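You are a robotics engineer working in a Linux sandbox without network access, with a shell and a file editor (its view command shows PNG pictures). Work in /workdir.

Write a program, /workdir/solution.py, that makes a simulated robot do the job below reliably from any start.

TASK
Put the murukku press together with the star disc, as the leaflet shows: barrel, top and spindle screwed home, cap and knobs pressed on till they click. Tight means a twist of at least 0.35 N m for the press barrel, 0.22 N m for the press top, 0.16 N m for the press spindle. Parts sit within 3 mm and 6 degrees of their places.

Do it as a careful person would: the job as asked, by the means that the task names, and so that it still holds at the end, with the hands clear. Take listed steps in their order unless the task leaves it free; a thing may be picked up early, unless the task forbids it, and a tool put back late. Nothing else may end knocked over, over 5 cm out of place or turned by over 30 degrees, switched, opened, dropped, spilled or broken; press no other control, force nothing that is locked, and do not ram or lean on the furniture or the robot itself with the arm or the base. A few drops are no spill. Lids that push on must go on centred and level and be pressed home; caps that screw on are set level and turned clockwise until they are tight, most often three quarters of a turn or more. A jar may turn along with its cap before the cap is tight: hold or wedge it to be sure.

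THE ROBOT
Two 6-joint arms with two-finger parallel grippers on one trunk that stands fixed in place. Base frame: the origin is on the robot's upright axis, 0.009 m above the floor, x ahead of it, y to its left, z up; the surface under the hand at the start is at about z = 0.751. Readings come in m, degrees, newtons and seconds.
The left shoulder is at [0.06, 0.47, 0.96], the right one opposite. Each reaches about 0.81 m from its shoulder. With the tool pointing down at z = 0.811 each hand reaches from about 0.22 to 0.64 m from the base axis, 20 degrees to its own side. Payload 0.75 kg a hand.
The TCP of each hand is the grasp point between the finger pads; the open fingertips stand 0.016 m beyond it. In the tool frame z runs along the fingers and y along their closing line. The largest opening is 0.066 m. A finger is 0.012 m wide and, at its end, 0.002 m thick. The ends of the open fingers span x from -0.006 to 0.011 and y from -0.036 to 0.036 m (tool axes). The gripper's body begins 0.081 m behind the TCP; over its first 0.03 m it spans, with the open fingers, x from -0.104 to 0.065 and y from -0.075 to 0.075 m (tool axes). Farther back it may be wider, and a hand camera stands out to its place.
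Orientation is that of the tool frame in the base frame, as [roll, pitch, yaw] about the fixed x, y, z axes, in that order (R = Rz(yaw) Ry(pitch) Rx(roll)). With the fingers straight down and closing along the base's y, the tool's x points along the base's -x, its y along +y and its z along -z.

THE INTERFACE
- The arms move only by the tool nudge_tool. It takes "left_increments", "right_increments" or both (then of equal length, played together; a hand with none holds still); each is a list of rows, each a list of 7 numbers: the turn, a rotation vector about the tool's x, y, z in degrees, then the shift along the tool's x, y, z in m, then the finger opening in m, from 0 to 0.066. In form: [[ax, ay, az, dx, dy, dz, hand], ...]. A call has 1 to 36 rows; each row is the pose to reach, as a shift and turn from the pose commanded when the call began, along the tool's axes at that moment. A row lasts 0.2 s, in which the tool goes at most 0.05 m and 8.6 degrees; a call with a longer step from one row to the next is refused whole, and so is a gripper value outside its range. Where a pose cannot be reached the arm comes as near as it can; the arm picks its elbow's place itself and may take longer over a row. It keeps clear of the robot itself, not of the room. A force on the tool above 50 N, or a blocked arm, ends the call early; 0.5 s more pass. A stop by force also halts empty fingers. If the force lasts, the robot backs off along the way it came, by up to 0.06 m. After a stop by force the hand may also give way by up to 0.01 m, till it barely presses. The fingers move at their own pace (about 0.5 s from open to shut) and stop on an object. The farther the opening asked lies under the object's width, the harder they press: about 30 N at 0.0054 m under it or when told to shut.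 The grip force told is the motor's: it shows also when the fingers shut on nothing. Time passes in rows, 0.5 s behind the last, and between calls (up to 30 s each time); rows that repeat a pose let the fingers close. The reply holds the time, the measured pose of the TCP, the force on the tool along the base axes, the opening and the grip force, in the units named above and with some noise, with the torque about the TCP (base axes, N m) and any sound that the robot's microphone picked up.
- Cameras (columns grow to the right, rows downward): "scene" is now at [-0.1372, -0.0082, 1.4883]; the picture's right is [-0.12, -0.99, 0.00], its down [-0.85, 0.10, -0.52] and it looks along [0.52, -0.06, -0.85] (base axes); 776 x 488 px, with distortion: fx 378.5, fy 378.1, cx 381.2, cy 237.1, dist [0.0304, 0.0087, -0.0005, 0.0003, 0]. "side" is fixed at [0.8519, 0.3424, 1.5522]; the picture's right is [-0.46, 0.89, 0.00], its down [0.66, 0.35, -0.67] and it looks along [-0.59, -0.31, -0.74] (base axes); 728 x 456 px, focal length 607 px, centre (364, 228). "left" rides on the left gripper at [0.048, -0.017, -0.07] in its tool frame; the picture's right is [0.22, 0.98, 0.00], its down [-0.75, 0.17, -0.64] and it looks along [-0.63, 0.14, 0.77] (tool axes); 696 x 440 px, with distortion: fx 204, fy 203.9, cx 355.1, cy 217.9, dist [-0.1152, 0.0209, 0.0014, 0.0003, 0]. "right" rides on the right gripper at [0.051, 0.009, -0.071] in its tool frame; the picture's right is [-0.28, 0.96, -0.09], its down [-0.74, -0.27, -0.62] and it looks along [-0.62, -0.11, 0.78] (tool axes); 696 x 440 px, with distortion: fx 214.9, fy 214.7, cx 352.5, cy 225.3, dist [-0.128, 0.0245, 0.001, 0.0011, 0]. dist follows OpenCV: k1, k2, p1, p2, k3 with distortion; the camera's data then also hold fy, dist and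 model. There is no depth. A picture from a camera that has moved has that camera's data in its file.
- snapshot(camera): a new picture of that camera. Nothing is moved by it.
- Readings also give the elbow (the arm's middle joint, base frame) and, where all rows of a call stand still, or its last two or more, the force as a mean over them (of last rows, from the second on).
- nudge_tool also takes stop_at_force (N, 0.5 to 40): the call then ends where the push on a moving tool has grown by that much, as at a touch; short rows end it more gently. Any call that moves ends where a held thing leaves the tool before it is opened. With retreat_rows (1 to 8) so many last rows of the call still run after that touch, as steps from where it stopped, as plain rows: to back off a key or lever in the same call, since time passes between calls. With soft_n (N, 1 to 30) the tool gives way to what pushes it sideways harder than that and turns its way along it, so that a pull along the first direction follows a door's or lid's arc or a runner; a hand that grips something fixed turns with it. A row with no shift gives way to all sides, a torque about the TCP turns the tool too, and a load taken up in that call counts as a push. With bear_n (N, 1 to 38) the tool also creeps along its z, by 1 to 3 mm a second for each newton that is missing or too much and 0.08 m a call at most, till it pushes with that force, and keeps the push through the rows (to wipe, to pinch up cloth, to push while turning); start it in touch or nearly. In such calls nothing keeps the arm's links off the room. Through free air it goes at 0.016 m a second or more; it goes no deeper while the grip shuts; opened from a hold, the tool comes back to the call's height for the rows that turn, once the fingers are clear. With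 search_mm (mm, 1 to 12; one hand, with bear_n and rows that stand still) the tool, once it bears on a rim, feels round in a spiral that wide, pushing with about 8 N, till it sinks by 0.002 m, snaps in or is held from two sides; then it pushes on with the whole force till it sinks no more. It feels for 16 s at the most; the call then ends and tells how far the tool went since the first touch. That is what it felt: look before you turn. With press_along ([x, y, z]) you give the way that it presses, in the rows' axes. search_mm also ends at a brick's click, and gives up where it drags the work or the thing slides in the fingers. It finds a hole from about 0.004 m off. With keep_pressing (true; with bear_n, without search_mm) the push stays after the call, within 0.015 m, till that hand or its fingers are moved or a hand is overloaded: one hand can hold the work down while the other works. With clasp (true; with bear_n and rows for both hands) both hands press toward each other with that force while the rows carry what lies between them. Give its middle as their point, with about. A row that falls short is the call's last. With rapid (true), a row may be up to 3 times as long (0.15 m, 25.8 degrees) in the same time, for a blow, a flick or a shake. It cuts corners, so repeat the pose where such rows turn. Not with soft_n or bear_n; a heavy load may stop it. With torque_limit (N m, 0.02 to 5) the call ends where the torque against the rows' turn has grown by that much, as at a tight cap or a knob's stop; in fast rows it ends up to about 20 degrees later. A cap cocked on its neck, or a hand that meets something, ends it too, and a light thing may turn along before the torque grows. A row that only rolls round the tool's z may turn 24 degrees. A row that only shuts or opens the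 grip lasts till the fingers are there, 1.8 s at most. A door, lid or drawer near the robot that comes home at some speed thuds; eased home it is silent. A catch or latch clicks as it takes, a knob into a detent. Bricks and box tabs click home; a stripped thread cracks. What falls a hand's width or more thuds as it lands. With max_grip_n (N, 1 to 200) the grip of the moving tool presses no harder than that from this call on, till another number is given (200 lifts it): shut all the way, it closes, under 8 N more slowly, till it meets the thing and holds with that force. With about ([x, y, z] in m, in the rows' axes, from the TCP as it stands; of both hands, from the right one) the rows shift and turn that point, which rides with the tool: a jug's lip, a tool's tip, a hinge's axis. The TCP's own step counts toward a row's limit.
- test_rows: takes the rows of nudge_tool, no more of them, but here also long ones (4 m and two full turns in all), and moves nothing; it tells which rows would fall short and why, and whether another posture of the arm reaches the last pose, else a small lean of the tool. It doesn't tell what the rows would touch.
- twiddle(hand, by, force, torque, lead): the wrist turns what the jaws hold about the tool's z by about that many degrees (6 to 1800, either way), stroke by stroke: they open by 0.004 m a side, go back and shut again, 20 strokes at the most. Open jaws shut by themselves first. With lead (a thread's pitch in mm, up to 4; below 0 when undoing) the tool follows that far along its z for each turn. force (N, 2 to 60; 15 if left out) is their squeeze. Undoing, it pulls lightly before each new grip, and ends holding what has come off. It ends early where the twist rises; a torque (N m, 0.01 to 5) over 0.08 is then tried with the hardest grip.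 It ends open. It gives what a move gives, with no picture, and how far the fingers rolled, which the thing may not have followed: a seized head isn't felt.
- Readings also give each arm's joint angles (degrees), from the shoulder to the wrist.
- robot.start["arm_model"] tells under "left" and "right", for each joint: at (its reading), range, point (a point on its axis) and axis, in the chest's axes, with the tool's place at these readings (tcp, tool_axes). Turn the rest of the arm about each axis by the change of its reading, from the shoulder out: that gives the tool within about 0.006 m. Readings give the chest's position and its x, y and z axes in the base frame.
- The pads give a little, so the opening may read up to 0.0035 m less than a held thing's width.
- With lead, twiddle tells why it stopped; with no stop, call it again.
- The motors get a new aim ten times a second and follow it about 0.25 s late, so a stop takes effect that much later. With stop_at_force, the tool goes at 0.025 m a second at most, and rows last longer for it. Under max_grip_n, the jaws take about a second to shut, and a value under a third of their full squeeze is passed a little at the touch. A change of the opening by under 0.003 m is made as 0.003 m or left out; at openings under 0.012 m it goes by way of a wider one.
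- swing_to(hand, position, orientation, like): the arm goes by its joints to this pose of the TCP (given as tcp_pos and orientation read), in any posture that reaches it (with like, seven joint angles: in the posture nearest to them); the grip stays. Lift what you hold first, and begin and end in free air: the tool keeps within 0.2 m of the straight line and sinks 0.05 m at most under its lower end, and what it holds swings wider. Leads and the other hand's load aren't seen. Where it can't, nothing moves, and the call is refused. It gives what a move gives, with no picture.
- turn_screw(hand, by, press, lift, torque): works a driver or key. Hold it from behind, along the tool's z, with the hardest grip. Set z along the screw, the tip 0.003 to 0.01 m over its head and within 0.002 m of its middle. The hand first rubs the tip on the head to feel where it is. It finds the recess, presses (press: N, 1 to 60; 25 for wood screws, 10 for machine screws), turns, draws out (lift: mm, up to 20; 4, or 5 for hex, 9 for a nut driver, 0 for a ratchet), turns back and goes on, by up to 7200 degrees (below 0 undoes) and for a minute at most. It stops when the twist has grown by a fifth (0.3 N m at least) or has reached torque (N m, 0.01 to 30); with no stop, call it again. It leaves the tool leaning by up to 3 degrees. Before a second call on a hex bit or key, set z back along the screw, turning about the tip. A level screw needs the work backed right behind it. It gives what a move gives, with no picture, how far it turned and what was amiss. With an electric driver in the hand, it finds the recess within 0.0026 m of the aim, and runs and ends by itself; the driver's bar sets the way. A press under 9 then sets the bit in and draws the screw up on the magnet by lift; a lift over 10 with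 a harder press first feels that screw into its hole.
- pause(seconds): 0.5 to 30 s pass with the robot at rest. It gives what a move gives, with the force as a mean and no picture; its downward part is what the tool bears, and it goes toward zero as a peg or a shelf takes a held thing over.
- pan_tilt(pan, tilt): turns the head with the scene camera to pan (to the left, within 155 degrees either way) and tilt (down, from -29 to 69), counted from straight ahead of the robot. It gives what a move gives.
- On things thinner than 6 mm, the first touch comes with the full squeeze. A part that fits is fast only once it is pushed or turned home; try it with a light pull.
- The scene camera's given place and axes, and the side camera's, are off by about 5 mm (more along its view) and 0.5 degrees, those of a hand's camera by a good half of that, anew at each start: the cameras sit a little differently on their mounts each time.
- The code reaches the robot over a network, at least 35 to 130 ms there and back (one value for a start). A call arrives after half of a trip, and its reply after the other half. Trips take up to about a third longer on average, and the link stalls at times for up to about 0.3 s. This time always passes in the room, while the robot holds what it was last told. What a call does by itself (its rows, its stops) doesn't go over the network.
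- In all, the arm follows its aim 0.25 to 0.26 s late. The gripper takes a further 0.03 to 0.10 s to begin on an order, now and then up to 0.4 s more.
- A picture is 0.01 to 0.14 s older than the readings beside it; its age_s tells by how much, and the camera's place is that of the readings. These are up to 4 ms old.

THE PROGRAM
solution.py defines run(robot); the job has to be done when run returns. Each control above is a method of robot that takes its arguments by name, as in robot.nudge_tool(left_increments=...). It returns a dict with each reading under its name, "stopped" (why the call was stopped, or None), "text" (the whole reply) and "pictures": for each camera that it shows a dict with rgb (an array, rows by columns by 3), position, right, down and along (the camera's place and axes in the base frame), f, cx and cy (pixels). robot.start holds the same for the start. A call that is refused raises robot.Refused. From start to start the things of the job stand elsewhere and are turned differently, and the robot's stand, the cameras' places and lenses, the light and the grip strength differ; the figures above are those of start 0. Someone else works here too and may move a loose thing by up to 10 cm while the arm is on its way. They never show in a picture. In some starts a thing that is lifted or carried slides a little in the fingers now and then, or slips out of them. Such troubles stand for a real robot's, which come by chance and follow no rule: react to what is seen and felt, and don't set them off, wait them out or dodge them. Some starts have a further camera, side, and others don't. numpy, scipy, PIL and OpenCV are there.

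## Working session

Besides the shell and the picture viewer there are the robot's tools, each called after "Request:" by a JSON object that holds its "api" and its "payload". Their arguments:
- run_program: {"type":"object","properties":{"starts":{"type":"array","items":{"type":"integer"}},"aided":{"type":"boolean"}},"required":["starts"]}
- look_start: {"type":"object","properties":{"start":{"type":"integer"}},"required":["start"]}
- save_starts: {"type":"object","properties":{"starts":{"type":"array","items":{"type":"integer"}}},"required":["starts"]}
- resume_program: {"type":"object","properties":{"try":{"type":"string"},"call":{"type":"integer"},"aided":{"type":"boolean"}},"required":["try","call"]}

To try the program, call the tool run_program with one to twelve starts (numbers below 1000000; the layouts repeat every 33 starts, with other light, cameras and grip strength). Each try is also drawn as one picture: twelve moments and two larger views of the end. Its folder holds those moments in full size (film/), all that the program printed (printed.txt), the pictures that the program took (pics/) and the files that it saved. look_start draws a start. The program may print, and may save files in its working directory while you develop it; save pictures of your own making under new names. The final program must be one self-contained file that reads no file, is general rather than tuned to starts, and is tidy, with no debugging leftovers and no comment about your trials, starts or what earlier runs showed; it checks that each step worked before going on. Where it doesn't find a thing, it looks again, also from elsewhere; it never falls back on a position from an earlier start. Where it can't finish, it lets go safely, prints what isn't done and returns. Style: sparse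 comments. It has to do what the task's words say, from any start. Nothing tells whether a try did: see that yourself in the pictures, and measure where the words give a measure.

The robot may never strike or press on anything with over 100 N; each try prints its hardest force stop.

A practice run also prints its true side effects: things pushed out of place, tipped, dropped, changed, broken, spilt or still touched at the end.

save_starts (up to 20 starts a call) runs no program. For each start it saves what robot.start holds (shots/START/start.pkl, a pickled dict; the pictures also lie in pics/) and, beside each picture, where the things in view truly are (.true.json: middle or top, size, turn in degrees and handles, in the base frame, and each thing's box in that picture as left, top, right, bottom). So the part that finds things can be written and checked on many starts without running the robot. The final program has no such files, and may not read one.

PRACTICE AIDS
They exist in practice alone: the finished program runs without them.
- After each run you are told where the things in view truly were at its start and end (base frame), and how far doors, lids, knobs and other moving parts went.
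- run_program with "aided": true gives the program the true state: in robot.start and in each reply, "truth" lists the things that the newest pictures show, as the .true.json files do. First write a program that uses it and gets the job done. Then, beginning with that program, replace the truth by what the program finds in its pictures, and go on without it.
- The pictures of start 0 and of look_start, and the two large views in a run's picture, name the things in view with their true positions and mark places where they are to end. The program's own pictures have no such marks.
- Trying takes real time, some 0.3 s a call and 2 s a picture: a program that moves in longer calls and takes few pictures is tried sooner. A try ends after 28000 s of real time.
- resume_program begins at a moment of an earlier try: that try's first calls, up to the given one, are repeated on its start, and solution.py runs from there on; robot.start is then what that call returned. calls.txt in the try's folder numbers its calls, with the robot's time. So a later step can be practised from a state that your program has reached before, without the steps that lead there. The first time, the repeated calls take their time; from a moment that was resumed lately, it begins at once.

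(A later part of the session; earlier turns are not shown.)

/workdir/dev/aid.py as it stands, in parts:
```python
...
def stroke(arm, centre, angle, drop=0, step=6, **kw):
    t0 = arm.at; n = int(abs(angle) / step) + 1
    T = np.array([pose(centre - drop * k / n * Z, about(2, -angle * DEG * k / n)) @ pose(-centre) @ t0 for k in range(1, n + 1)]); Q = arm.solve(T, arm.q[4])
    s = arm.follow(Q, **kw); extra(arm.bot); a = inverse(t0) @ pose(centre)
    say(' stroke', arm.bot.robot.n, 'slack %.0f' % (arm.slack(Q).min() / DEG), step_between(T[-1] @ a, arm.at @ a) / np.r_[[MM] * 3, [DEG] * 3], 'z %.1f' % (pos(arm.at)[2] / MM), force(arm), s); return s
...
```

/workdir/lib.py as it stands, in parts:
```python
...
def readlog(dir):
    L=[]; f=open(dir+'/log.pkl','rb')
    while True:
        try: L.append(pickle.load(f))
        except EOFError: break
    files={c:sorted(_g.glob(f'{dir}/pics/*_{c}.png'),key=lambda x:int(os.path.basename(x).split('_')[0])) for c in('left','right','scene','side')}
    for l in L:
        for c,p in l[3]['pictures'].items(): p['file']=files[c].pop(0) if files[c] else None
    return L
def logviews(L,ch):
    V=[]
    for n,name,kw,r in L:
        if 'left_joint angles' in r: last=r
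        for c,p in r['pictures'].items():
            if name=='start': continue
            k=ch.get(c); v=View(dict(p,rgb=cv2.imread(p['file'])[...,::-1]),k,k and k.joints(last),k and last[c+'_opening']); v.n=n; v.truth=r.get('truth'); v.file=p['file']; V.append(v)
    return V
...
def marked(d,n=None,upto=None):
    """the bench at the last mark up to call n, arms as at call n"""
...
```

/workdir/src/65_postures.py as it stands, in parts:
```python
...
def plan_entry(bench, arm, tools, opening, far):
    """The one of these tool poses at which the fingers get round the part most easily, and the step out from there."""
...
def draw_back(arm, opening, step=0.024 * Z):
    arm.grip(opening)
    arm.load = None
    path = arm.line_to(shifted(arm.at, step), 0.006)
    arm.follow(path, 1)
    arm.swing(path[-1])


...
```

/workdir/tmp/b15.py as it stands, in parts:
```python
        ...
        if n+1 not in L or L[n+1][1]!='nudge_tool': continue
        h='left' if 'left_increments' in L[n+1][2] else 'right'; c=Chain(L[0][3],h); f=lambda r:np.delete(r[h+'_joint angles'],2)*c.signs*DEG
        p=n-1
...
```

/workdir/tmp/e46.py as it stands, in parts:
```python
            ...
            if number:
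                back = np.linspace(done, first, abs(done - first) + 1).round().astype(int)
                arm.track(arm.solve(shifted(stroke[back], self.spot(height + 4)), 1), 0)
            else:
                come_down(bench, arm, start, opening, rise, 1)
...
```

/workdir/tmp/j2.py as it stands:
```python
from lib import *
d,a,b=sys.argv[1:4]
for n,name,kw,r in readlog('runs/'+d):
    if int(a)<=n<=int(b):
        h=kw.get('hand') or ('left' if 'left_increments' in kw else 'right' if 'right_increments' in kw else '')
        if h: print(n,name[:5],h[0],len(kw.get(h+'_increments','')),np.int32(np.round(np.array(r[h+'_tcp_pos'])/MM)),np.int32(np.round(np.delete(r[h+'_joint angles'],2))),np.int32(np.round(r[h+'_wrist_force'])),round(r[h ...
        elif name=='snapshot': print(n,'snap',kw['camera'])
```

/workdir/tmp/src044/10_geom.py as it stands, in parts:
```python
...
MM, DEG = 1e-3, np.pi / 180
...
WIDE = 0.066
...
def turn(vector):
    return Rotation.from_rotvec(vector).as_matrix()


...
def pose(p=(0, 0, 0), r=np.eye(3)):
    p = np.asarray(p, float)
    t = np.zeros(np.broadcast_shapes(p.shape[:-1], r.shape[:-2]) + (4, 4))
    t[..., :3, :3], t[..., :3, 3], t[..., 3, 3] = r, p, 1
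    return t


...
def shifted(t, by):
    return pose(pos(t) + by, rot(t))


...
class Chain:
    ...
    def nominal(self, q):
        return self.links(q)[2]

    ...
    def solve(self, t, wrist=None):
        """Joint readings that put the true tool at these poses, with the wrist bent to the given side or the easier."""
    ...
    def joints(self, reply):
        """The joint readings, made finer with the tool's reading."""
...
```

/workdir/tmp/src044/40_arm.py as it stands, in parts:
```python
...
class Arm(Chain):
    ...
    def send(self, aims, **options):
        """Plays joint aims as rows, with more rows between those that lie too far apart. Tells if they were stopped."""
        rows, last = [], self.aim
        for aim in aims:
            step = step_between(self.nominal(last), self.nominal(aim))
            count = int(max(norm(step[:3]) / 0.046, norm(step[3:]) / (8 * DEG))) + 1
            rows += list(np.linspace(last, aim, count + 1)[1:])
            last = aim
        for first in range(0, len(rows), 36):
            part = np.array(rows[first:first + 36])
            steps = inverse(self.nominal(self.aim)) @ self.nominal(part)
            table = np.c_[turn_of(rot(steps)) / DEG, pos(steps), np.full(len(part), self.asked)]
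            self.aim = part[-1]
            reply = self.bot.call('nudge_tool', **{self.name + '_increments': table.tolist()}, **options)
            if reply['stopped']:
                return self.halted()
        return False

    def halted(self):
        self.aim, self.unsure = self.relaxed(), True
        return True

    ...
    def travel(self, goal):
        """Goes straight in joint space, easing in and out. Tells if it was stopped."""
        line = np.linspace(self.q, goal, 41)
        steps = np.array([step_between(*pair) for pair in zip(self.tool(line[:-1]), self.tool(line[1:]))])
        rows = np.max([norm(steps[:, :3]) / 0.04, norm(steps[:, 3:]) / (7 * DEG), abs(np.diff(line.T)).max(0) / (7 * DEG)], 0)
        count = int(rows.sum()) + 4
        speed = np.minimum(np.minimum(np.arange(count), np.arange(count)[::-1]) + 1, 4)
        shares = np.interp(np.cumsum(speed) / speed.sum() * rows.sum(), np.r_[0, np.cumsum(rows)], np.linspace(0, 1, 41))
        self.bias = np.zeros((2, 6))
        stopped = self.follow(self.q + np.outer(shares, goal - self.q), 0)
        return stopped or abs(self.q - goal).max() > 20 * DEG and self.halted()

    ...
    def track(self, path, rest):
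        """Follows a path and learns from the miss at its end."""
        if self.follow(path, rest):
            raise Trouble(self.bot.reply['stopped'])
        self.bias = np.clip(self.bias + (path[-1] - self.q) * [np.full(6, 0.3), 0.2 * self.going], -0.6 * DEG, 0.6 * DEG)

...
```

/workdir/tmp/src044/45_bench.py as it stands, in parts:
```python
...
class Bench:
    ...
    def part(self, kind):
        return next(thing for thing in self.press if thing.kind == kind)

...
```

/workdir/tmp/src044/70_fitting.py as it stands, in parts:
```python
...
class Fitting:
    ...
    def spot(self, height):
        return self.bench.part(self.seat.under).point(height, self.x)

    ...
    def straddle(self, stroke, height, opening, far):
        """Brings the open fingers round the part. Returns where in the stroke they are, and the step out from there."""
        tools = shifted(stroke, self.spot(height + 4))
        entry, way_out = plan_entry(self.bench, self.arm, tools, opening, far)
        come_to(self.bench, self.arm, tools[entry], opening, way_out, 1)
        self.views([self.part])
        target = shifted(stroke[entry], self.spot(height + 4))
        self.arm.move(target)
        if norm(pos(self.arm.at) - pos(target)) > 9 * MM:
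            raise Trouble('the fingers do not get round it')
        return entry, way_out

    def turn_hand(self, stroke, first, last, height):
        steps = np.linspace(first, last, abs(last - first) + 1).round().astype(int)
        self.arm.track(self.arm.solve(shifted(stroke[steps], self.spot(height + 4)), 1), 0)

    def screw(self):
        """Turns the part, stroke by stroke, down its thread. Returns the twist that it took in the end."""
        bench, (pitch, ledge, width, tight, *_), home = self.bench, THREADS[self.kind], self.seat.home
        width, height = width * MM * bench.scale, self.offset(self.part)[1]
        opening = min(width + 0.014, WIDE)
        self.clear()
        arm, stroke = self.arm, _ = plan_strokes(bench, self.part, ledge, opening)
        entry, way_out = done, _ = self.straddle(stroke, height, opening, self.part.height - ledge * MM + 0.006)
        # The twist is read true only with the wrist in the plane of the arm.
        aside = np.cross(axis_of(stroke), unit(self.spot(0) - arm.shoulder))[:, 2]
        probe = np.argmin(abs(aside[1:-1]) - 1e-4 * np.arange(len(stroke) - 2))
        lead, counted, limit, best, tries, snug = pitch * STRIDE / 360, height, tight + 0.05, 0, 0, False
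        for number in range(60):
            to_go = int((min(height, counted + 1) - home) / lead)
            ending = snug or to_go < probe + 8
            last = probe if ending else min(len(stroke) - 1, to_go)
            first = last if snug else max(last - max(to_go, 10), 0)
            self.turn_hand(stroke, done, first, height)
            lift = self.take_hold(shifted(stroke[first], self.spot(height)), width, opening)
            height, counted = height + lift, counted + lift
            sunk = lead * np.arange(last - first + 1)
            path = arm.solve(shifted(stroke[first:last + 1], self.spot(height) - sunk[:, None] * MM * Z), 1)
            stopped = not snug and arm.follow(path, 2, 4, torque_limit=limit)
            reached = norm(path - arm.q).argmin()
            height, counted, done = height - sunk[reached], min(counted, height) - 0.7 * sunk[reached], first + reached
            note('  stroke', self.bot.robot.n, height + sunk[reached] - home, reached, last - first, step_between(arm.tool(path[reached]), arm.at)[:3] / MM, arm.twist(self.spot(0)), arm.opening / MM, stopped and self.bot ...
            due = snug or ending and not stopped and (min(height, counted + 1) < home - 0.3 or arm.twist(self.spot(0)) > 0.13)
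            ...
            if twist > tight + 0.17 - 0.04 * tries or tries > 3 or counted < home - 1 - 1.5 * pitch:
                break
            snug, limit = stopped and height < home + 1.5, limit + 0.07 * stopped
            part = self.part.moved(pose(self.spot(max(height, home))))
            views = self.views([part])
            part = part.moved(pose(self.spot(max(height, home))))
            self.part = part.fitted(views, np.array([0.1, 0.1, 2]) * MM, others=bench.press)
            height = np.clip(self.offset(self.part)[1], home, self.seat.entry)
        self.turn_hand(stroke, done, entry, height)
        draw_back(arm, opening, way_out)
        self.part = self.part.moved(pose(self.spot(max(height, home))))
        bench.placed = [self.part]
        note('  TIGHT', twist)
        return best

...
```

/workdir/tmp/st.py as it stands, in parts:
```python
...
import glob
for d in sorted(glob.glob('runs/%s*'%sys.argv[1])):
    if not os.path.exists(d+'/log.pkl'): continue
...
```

```bash
cd /workdir; cat > tmp/e50.py <<'EOF'
from tmp.ed import *
sub('70', """Returns where in the stroke they are, and the step out from there.""", """Returns where in the stroke they are.""")
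sub('70', """        return entry, way_out
""", """        return entry
""")
fun('70', 'turn_hand', '')
sub('70', """        opening = min(width + 0.014, WIDE)
""", """        opening, far = min(width + 0.014, WIDE), self.part.height - ledge * MM + 0.008
""")
sub('70', """        entry, way_out = done, _ = self.straddle(stroke, height, opening, self.part.height - ledge * MM + 0.006)
""", """        done = self.straddle(stroke, height, opening, far)
""")
sub('70', """            self.turn_hand(stroke, done, first, height)
""", """            back = np.linspace(done, first, abs(done - first) + 1).round().astype(int)
            arm.track(arm.solve(shifted(stroke[back], self.spot(height + 4)), 1), 0)
""")
sub('70', """        self.turn_hand(stroke, done, entry, height)
        draw_back(arm, opening, way_out)
""", """        draw_back(arm, opening, plan_entry(bench, arm, shifted(stroke[[done]], self.spot(height + 4)), opening, far)[1])
""")
sub('70', "for number in range(60):", "for _ in range(60):")
EOF
PYTHONPATH=. python tmp/e50.py; ./py tmp/j2.py 044_start57 494 503; ./py tmp/j2.py 044_start58 675 684
```

```text
494 nudge r 5 [420 -16 957] [51 40 50  1 78 -6] [-2 -1 -6] 41  
495 swing r 0 [420 -15 961] [51 40 50  1 78 -6] [-6 -9 -2] 41  
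496 nudge l 2 [ 300  500 1080] [ -7 -22 108   0  94  -7] [-3  0 -3] 66  
497 nudge l 24 [502 200 926] [ 31  14 115   2   1  77] [0 1 4] 66  
498 swing l 0 [502 199 925] [ 32  14 115   2   1  78] [-1  0 -1] 66  
499 nudge l 11 [408  43 889] [ 48  28 118 -12 -40 130] [ 1 -2  5] 66  
500 swing l 0 [408  44 889] [ 48  28 118 -12 -40 130] [ 2 -2  4] 66  
502 snap left
503 snap right
675 nudge r 8 [ 384  -35 1023] [53 31 53  1 85 -6] [-10 -12  -6] 36  
676 swing r 0 [ 384  -35 1020] [53 31 53  0 85 -6] [-1 -2  2] 36  
677 nudge l 2 [ 300  500 1081] [ -7 -22 108   0  94  -7] [ 0 -1  0] 66  
678 nudge l 24 [464 237 948] [ 30   3 125   6   1  69] [3 0 4] 66  
679 swing l 0 [464 236 947] [ 30   3 125   6   1  69] [ 0 -1 -1] 66  
680 nudge l 12 [358  87 936] [ 48  14 133 -14 -44 128] [ 2 -2  3] 66  
681 nudge l 5 [360  18 925] [ 56  22 121  -4 -39 123] [-4  8  3] 66  
682 swing l 0 [359  16 925] [ 56  23 121  -4 -40 123] [-3  6  3] 66  
684 snap left
```

```bash
cd /workdir; cat > tmp/b25.py <<'EOF'
from lib import *
import glob, collections, re
C=collections.Counter(); ex={}
for d in sorted(glob.glob('runs/%s*'%sys.argv[1])):
  if not os.path.exists(d+'/log.pkl'): continue
  L=readlog(d); cross=0; last=None
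  for n,name,kw,r in L:
    if name=='nudge_tool':
        s='left' if 'left_increments' in kw else 'right'
        cross+=last[s+'_joint angles'][5]*r[s+'_joint angles'][5]<0
        for l in r['text'].split('\n'):
            if not re.match('(clock|left_|right_|chest|head|(left|right) joints allow)',l):
                k=re.sub('[-0-9.]+','#',l).replace('left','S').replace('right','S')[:70]; C[k]+=1; ex[k]=(d[5:],n,l[:330])
    if 'left_joint angles' in r: last=r
  print(d,cross,end='; ')
print()
for k,c in C.most_common(): print(c,*ex[k])
EOF
./py tmp/b25.py 044
```

```text
runs/044_start32 16; runs/044_start57 16; runs/044_start58 18; runs/044_start60 16; runs/044_start62 26; runs/044_start64 18; 
112 044_start64 967 stops so far: 1, the hardest at 50 N
28 044_start60 683 stopped in row 3 (right hand): the torque grew by the amount asked; the commanded pose is now the measured one
17 044_start64 953 heard: snap
12 044_start62 465 right hand out of reach, approached as far as the arm can: row 1 (row 1: the arm would meet the robot's body; short by 0.003 m and 0.0 degrees)
1 044_start64 785 stopped in row 3 (right hand): the force on the tool passed its limit at 50 N (the readings are from after the stop); the commanded pose is now the measured one
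```

```bash
cd /workdir; cat > tmp/b26.py <<'EOF'
from lib import *
for d,N in (('044_start57',497),('044_start58',678)):
    b=marked(d,N-1); a=b.bot.arms[0]; q0=a.q
    kw,r=[(l[2],l[3]) for l in b.L if l[0]==N][0]; R=np.array(kw['left_increments'])
    T=a.nominal(q0)@pose(R[:,3:6],turn(R[:,:3]*DEG)); e=a.errors.copy(); a.errors=0*e
    print(d,e[:6]/DEG,r['clock']-b.bot.reply['clock']); print((a.solve(T)[-8:]/DEG).round(1)); print(a.joints(r)/DEG)
EOF
./py tmp/b26.py; ./py tmp/j2.py 044_start62 440 468
```

```text
044_start57 [-0.41 -0.01 -0.21  1.9  -3.09 -2.15] 3.8999999999999773
[[ -34.9   16.8  115.8   14.2   -8.2 -102.5]
 [ -37.5   19.   116.3   12.6  -14.4 -106.8]
 [ -40.    21.3  116.8   12.3  -20.4 -112.2]
 [ -42.5   23.4  117.2   12.4  -26.3 -117.8]
 [ -44.9   25.5  117.6   12.6  -32.  -123.4]
 [ -46.6   27.   118.    12.8  -36.2 -127.5]
 [ -47.8   28.   118.2   12.9  -38.9 -130.3]
 [ -48.3   28.5  118.3   13.   -40.3 -131.6]]
[-31.39  13.48 114.6   -2.53   1.4  -77.43]
044_start58 [-0.07 -0.32 -0.22  0.24  0.36 -3.96] 6.0
[[ -35.     6.1  127.1   14.9  -10.9 -100.7]
 [ -37.6    7.7  128.2   13.9  -17.3 -105.4]
 [ -40.2    9.3  129.4   13.7  -23.6 -110.8]
 [ -42.6   10.9  130.5   13.9  -29.7 -116.4]
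 [ -45.    12.3  131.5   14.2  -35.6 -121.9]
 [ -46.8   13.4  132.3   14.4  -39.9 -126. ]
 [ -48.    14.2  132.8   14.6  -42.7 -128.7]
 [ -48.5   14.5  133.1   14.7  -44.1 -130.1]]
[-29.96   2.74 125.01  -5.99   1.18 -68.69]
440 swing r 0 [ 241 -486  821] [-19  -3 149  18  46 151] [ 6 -3 -4] 38  
442 snap right
443 nudge r 5 [ 242 -486  810] [-19   0 150  19  42 149] [2 0 4] 29  
444 snap right
445 nudge r 5 [ 241 -486  810] [-19   0 150  19  42 149] [ 3 -2  5] 29  
446 nudge r 2 [ 241 -486  810] [-19   0 150  19  42 149] [0 0 5] 29  
447 nudge r 2 [ 241 -486  810] [-19   0 150  19  42 149] [1 0 5] 29  
448 nudge r 2 [ 241 -486  810] [-19   0 150  19  42 149] [2 0 4] 29  
449 nudge r 2 [ 241 -486  810] [-19   0 150  19  42 149] [2 0 4] 29  
450 nudge r 2 [ 241 -486  810] [-19   0 150  19  42 149] [2 0 4] 29  
451 nudge r 2 [ 241 -486  810] [-19   0 150  19  42 149] [2 0 5] 29  
452 nudge r 5 [ 252 -489  859] [-19  -9 145  16  55 154] [ 0  0 -7] 29  
453 nudge r 30 [ 306 -502 1119] [ -7 -21 100   0 100  -8] [ 2 -1 -6] 29  
454 swing r 0 [ 300 -500 1081] [ -7 -22 108   0  94  -7] [ 7 -1  5] 29  
455 nudge r 2 [ 300 -500 1081] [ -7 -22 108   0  94  -7] [-1  0 -1] 44  
456 nudge r 29 [ 244 -482  822] [  11   -3  149  -20   45 -152] [1 0 4] 44  
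457 swing r 0 [ 245 -482  822] [  11   -3  149  -19   45 -152] [-2  0 -7] 44  
459 snap right
460 nudge r 5 [ 244 -482  805] [  11    1  150  -21   40 -150] [1 0 5] 34  
461 snap right
462 nudge r 5 [ 244 -482  805] [  11    1  150  -21   40 -150] [2 0 4] 34  
463 nudge r 2 [ 244 -482  805] [  11    1  150  -21   40 -150] [ 2 -1  5] 34  
464 nudge r 2 [ 244 -482  805] [  11    1  150  -21   40 -150] [2 0 5] 34  
465 nudge r 2 [ 244 -482  805] [  11    1  150  -21   40 -150] [2 0 5] 34  
466 nudge r 2 [ 244 -482  805] [  11    1  150  -21   40 -150] [1 0 5] 34  
467 nudge r 2 [ 244 -482  805] [  11    1  150  -21   40 -150] [3 0 5] 34  
468 nudge r 2 [ 244 -482  805] [  11    1  150  -21   40 -150] [2 0 4] 34  
```

```bash
cd /workdir; cat > tmp/b27.py <<'EOF'
from lib import *
L=readlog('runs/044_start57'); print([l[3]['text'] for l in L if l[0]==497][0][-620:]); print([(l[0],l[3].get('clock')) for l in L if 494<l[0]<501], [l[3].keys() for l in L if l[0]==497])
L=readlog('runs/044_start62'); print(L[0][3]['arm_model']['right']['range'])
for l in L:
    if 'out of reach' in l[3].get('text',''): print(l[0],l[3]['right_tcp_pos'],l[3]['right_joint angles'],[x[55:170] for x in l[3]['text'].split('\n') if 'out of' in x][0])
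EOF
./py tmp/b27.py;  ./show 044_start62 'likel\|   press\|twist\|push\|down\|stroke' | sed -n '/==== spindle/,/INSPECT/p' | cut -c1-100
```

```text
s far as the arm can: row 16 (row 16: the arm can't take that pose from this posture; short by 0.009 m and 2.0 degrees)
right_tcp_pos: [0.42, -0.0146, 0.961]
right_orientation: [-179.9, 12.5, -123.2]
right_wrist_force: [-6.1, -8.3, -0.9]
right_wrist_torque: [-0.07, 0.14, -0.06]
right_opening: 0.041
right_gripper_force: 0.0
right_joint angles: [51.3, 39.7, 0.0, 49.6, 1.1, 78.3, -5.7]
right_elbow: [0.208, -0.285, 1.153]
left joints allow a turn about the tool's z of: [310.0, -200.0]
chest position: [0.0001, -0.0001, 0.9598]
chest axes: [[1.0, 0.0, 0.0], [0.0, 1.0, 0.0], [0.0, 0.0, 1.0]]
head pan, tilt: [-0.1, 47.0]
[(495, 814.8), (496, 816.0), (497, 819.9), (498, 820.9), (499, 823.7), (500, 824.5)] [dict_keys(['stopped', 'text', 'clock', 'left_tcp_pos', 'left_orientation', 'left_wrist_force', 'left_wrist_torque', 'left_opening', 'left_gripper_force', 'left_joint angles', 'left_elbow', 'left hand out of reach, approached as far as the arm can', 'right_tcp_pos', 'right_orientation', 'right_wrist_force', 'right_wrist_torque', 'right_opening', 'right_gripper_force', 'right_joint angles', 'right_elbow', "left joints allow a turn about the tool's z of", 'chest position', 'chest axes', 'head pan, tilt', 'pictures'])]
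[[-175.0, 175.0], [-104.0, 70.0], [0.0, 0.0], [2.0, 178.0], [-175.0, 175.0], [-105.0, 126.0], [-175.0, 175.0]]
443 [0.2415, -0.4861, 0.8101] [-18.8, -0.2, 0.0, 149.5, 18.7, 42.4, 149.1] an: row 2 (row 2: the arm would meet the robot's body; short by 0.004 m and 0.0 degrees)
445 [0.2414, -0.4861, 0.8097] [-18.8, -0.1, 0.0, 149.5, 18.7, 42.3, 149.0] an: row 2 (row 2: the arm would meet the robot's body; short by 0.012 m and 0.0 degrees)
446 [0.2414, -0.4861, 0.8097] [-18.8, -0.1, 0.0, 149.5, 18.7, 42.3, 149.0] an: row 1 (row 1: the arm would meet the robot's body; short by 0.007 m and 0.0 degrees)
447 [0.2414, -0.4861, 0.8097] [-18.8, -0.1, 0.0, 149.5, 18.7, 42.3, 149.0] an: row 1 (row 1: the arm would meet the robot's body; short by 0.004 m and 0.0 degrees)
460 [0.2436, -0.4818, 0.805] [11.0, 1.1, 0.0, 150.0, -21.1, 40.5, -149.8] an: row 3 (row 3: the arm would meet the robot's body; short by 0.006 m and 0.0 degrees)
462 [0.2436, -0.4818, 0.8049] [11.0, 1.1, 0.0, 150.0, -21.1, 40.5, -149.8] an: row 1 (row 1: the arm would meet the robot's body; short by 0.004 m and 0.0 degrees)
463 [0.2436, -0.4818, 0.8049] [11.0, 1.1, 0.0, 150.0, -21.1, 40.5, -149.8] an: row 1 (row 1: the arm would meet the robot's body; short by 0.007 m and 0.0 degrees)
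464 [0.2436, -0.4818, 0.8049] [11.0, 1.1, 0.0, 150.0, -21.1, 40.5, -149.8] an: row 1 (row 1: the arm would meet the robot's body; short by 0.003 m and 0.0 degrees)
465 [0.2436, -0.4818, 0.8049] [11.0, 1.1, 0.0, 150.0, -21.1, 40.5, -149.8] an: row 1 (row 1: the arm would meet the robot's body; short by 0.003 m and 0.0 degrees)
==== spindle
 grasp 3.24 right (55 22 4) 90 False
 at [-1.7 0.5 32.6] 3.7
 grasp 4.01 right (55 22 4) 90 False
 at [-0.9 0.3 27.3] 4.9
 grasp 4.63 right (55 22 4) 90 False
 at [ 0.2 -0. 0.1] 4
 grip 0.00896
 watch left 0.13 22 120 15 0.0152 1
 load 494 [ 0.3 0.2 23.5] 0.11
 load 497 [0. 0.3 7.4] 0.415
 settled True [-0.3 -0.3 2.7]
 load 505 [ 0.3 0.3 -6.2] 0.214
 INSPECT 512 0.181 16.5 0 0.532
```

```bash
cd /workdir; cat > tmp/b28.py <<'EOF'
from lib import *
import glob
for d in sorted(glob.glob('runs/04[0-9]*')):
  if not os.path.exists(d+'/log.pkl'): continue
  M=[(l.split()[1],int(l.split()[2])) for l in open(d+'/out.txt') if l.startswith('MARK')]
  o=[(n,[k for k,m in [('',0)]+M if m<=n][-1],len(kw.get('left_increments') or kw.get('right_increments') or []),x[:1],x.split('can: ')[-1][:110]) for n,name,kw,r in readlog(d) for x in r.get('text','').split('\n') if 'out of reach' in x]
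  if o: print(d[5:],len(o),[x[0] for x in o][:12],*o[0][1:])
EOF
./py tmp/b28.py
```

```text
043_start29 6 [458, 459, 471, 473, 474, 475] top 4 r row 1 (row 1: the arm would meet the robot's body; short by 0.012 m and 1.0 degrees)
044_start57 2 [270, 497] disc 2 r row 1 (row 1: the arm is stretched; short by 0.0 m and 4.0 degrees)
044_start58 1 [678] top 24 l row 16 (row 16: the arm can't take that pose from this posture; short by 0.021 m and 5.0 degrees)
044_start62 9 [443, 445, 446, 447, 460, 462, 463, 464, 465] top 5 r row 2 (row 2: the arm would meet the robot's body; short by 0.004 m and 0.0 degrees)
```

```bash
cd /workdir; cat > tmp/e51.py <<'EOF'
from tmp.ed import *
sub('40', """            if reply['stopped']:
                return self.halted()
""", """            if reply['stopped'] or 'out of reach' in reply['text']:
                return self.halted() and bool(reply['stopped'])
""")
sub('40', "abs(self.q - goal).max() > 20 * DEG", "abs(self.q - goal).max() > 10 * DEG")
EOF
PYTHONPATH=. python tmp/e51.py; ./mk.sh dev/main.py && rm -rf tmp/src045 && cp -r src tmp/src045; sed -n '/def straddle/,/def tighten/p' src/70_fitting.py | grep -v "note("
```

```text
    def straddle(self, stroke, height, opening, far):
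        """Brings the open fingers round the part. Returns where in the stroke they are."""
        tools = shifted(stroke, self.spot(height + 4))
        entry, way_out = plan_entry(self.bench, self.arm, tools, opening, far)
        come_to(self.bench, self.arm, tools[entry], opening, way_out, 1)
        self.views([self.part])
        target = shifted(stroke[entry], self.spot(height + 4))
        self.arm.move(target)
        if norm(pos(self.arm.at) - pos(target)) > 9 * MM:
            raise Trouble('the fingers do not get round it')
        return entry

    def screw(self):
        """Turns the part, stroke by stroke, down its thread. Returns the twist that it took in the end."""
        bench, (pitch, ledge, width, tight, *_), home = self.bench, THREADS[self.kind], self.seat.home
        width, height = width * MM * bench.scale, self.offset(self.part)[1]
        opening, far = min(width + 0.014, WIDE), self.part.height - ledge * MM + 0.008
        self.clear()
        arm, stroke = self.arm, _ = plan_strokes(bench, self.part, ledge, opening)
        done = self.straddle(stroke, height, opening, far)
        # The twist is read true only with the wrist in the plane of the arm.
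        aside = np.cross(axis_of(stroke), unit(self.spot(0) - arm.shoulder))[:, 2]
        probe = np.argmin(abs(aside[1:-1]) - 1e-4 * np.arange(len(stroke) - 2))
        lead, counted, limit, best, tries, snug = pitch * STRIDE / 360, height, tight + 0.05, 0, 0, False
        for _ in range(60):
            to_go = int((min(height, counted + 1) - home) / lead)
            ending = snug or to_go < probe + 8
            last = probe if ending else min(len(stroke) - 1, to_go)
            first = last if snug else max(last - max(to_go, 10), 0)
            back = np.linspace(done, first, abs(done - first) + 1).round().astype(int)
            arm.track(arm.solve(shifted(stroke[back], self.spot(height + 4)), 1), 0)
            lift = self.take_hold(shifted(stroke[first], self.spot(height)), width, opening)
            height, counted = height + lift, counted + lift
            sunk = lead * np.arange(last - first + 1)
            path = arm.solve(shifted(stroke[first:last + 1], self.spot(height) - sunk[:, None] * MM * Z), 1)
            stopped = not snug and arm.follow(path, 2, 4, torque_limit=limit)
            reached = norm(path - arm.q).argmin()
            height, counted, done = height - sunk[reached], min(counted, height) - 0.7 * sunk[reached], first + reached
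            due = snug or ending and not stopped and (min(height, counted + 1) < home - 0.3 or arm.twist(self.spot(0)) > 0.13)
            twist = self.tighten(tight + 0.17) if due else 0
            best, tries = max(best, twist), tries + (twist > min(tight - 0.03, 0.2))
            arm.grip(opening)
            arm.anchor()
            if twist > tight + 0.17 - 0.04 * tries or tries > 3 or counted < home - 1 - 1.5 * pitch:
                break
            snug, limit = stopped and height < home + 1.5, limit + 0.07 * stopped
            part = self.part.moved(pose(self.spot(max(height, home))))
            views = self.views([part])
            part = part.moved(pose(self.spot(max(height, home))))
            self.part = part.fitted(views, np.array([0.1, 0.1, 2]) * MM, others=bench.press)
            height = np.clip(self.offset(self.part)[1], home, self.seat.entry)
        draw_back(arm, opening, plan_entry(bench, arm, shifted(stroke[[done]], self.spot(height + 4)), opening, far)[1])
        self.part = self.part.moved(pose(self.spot(max(height, home))))
        bench.placed = [self.part]
        return best

    def tighten(self, wanted):
```

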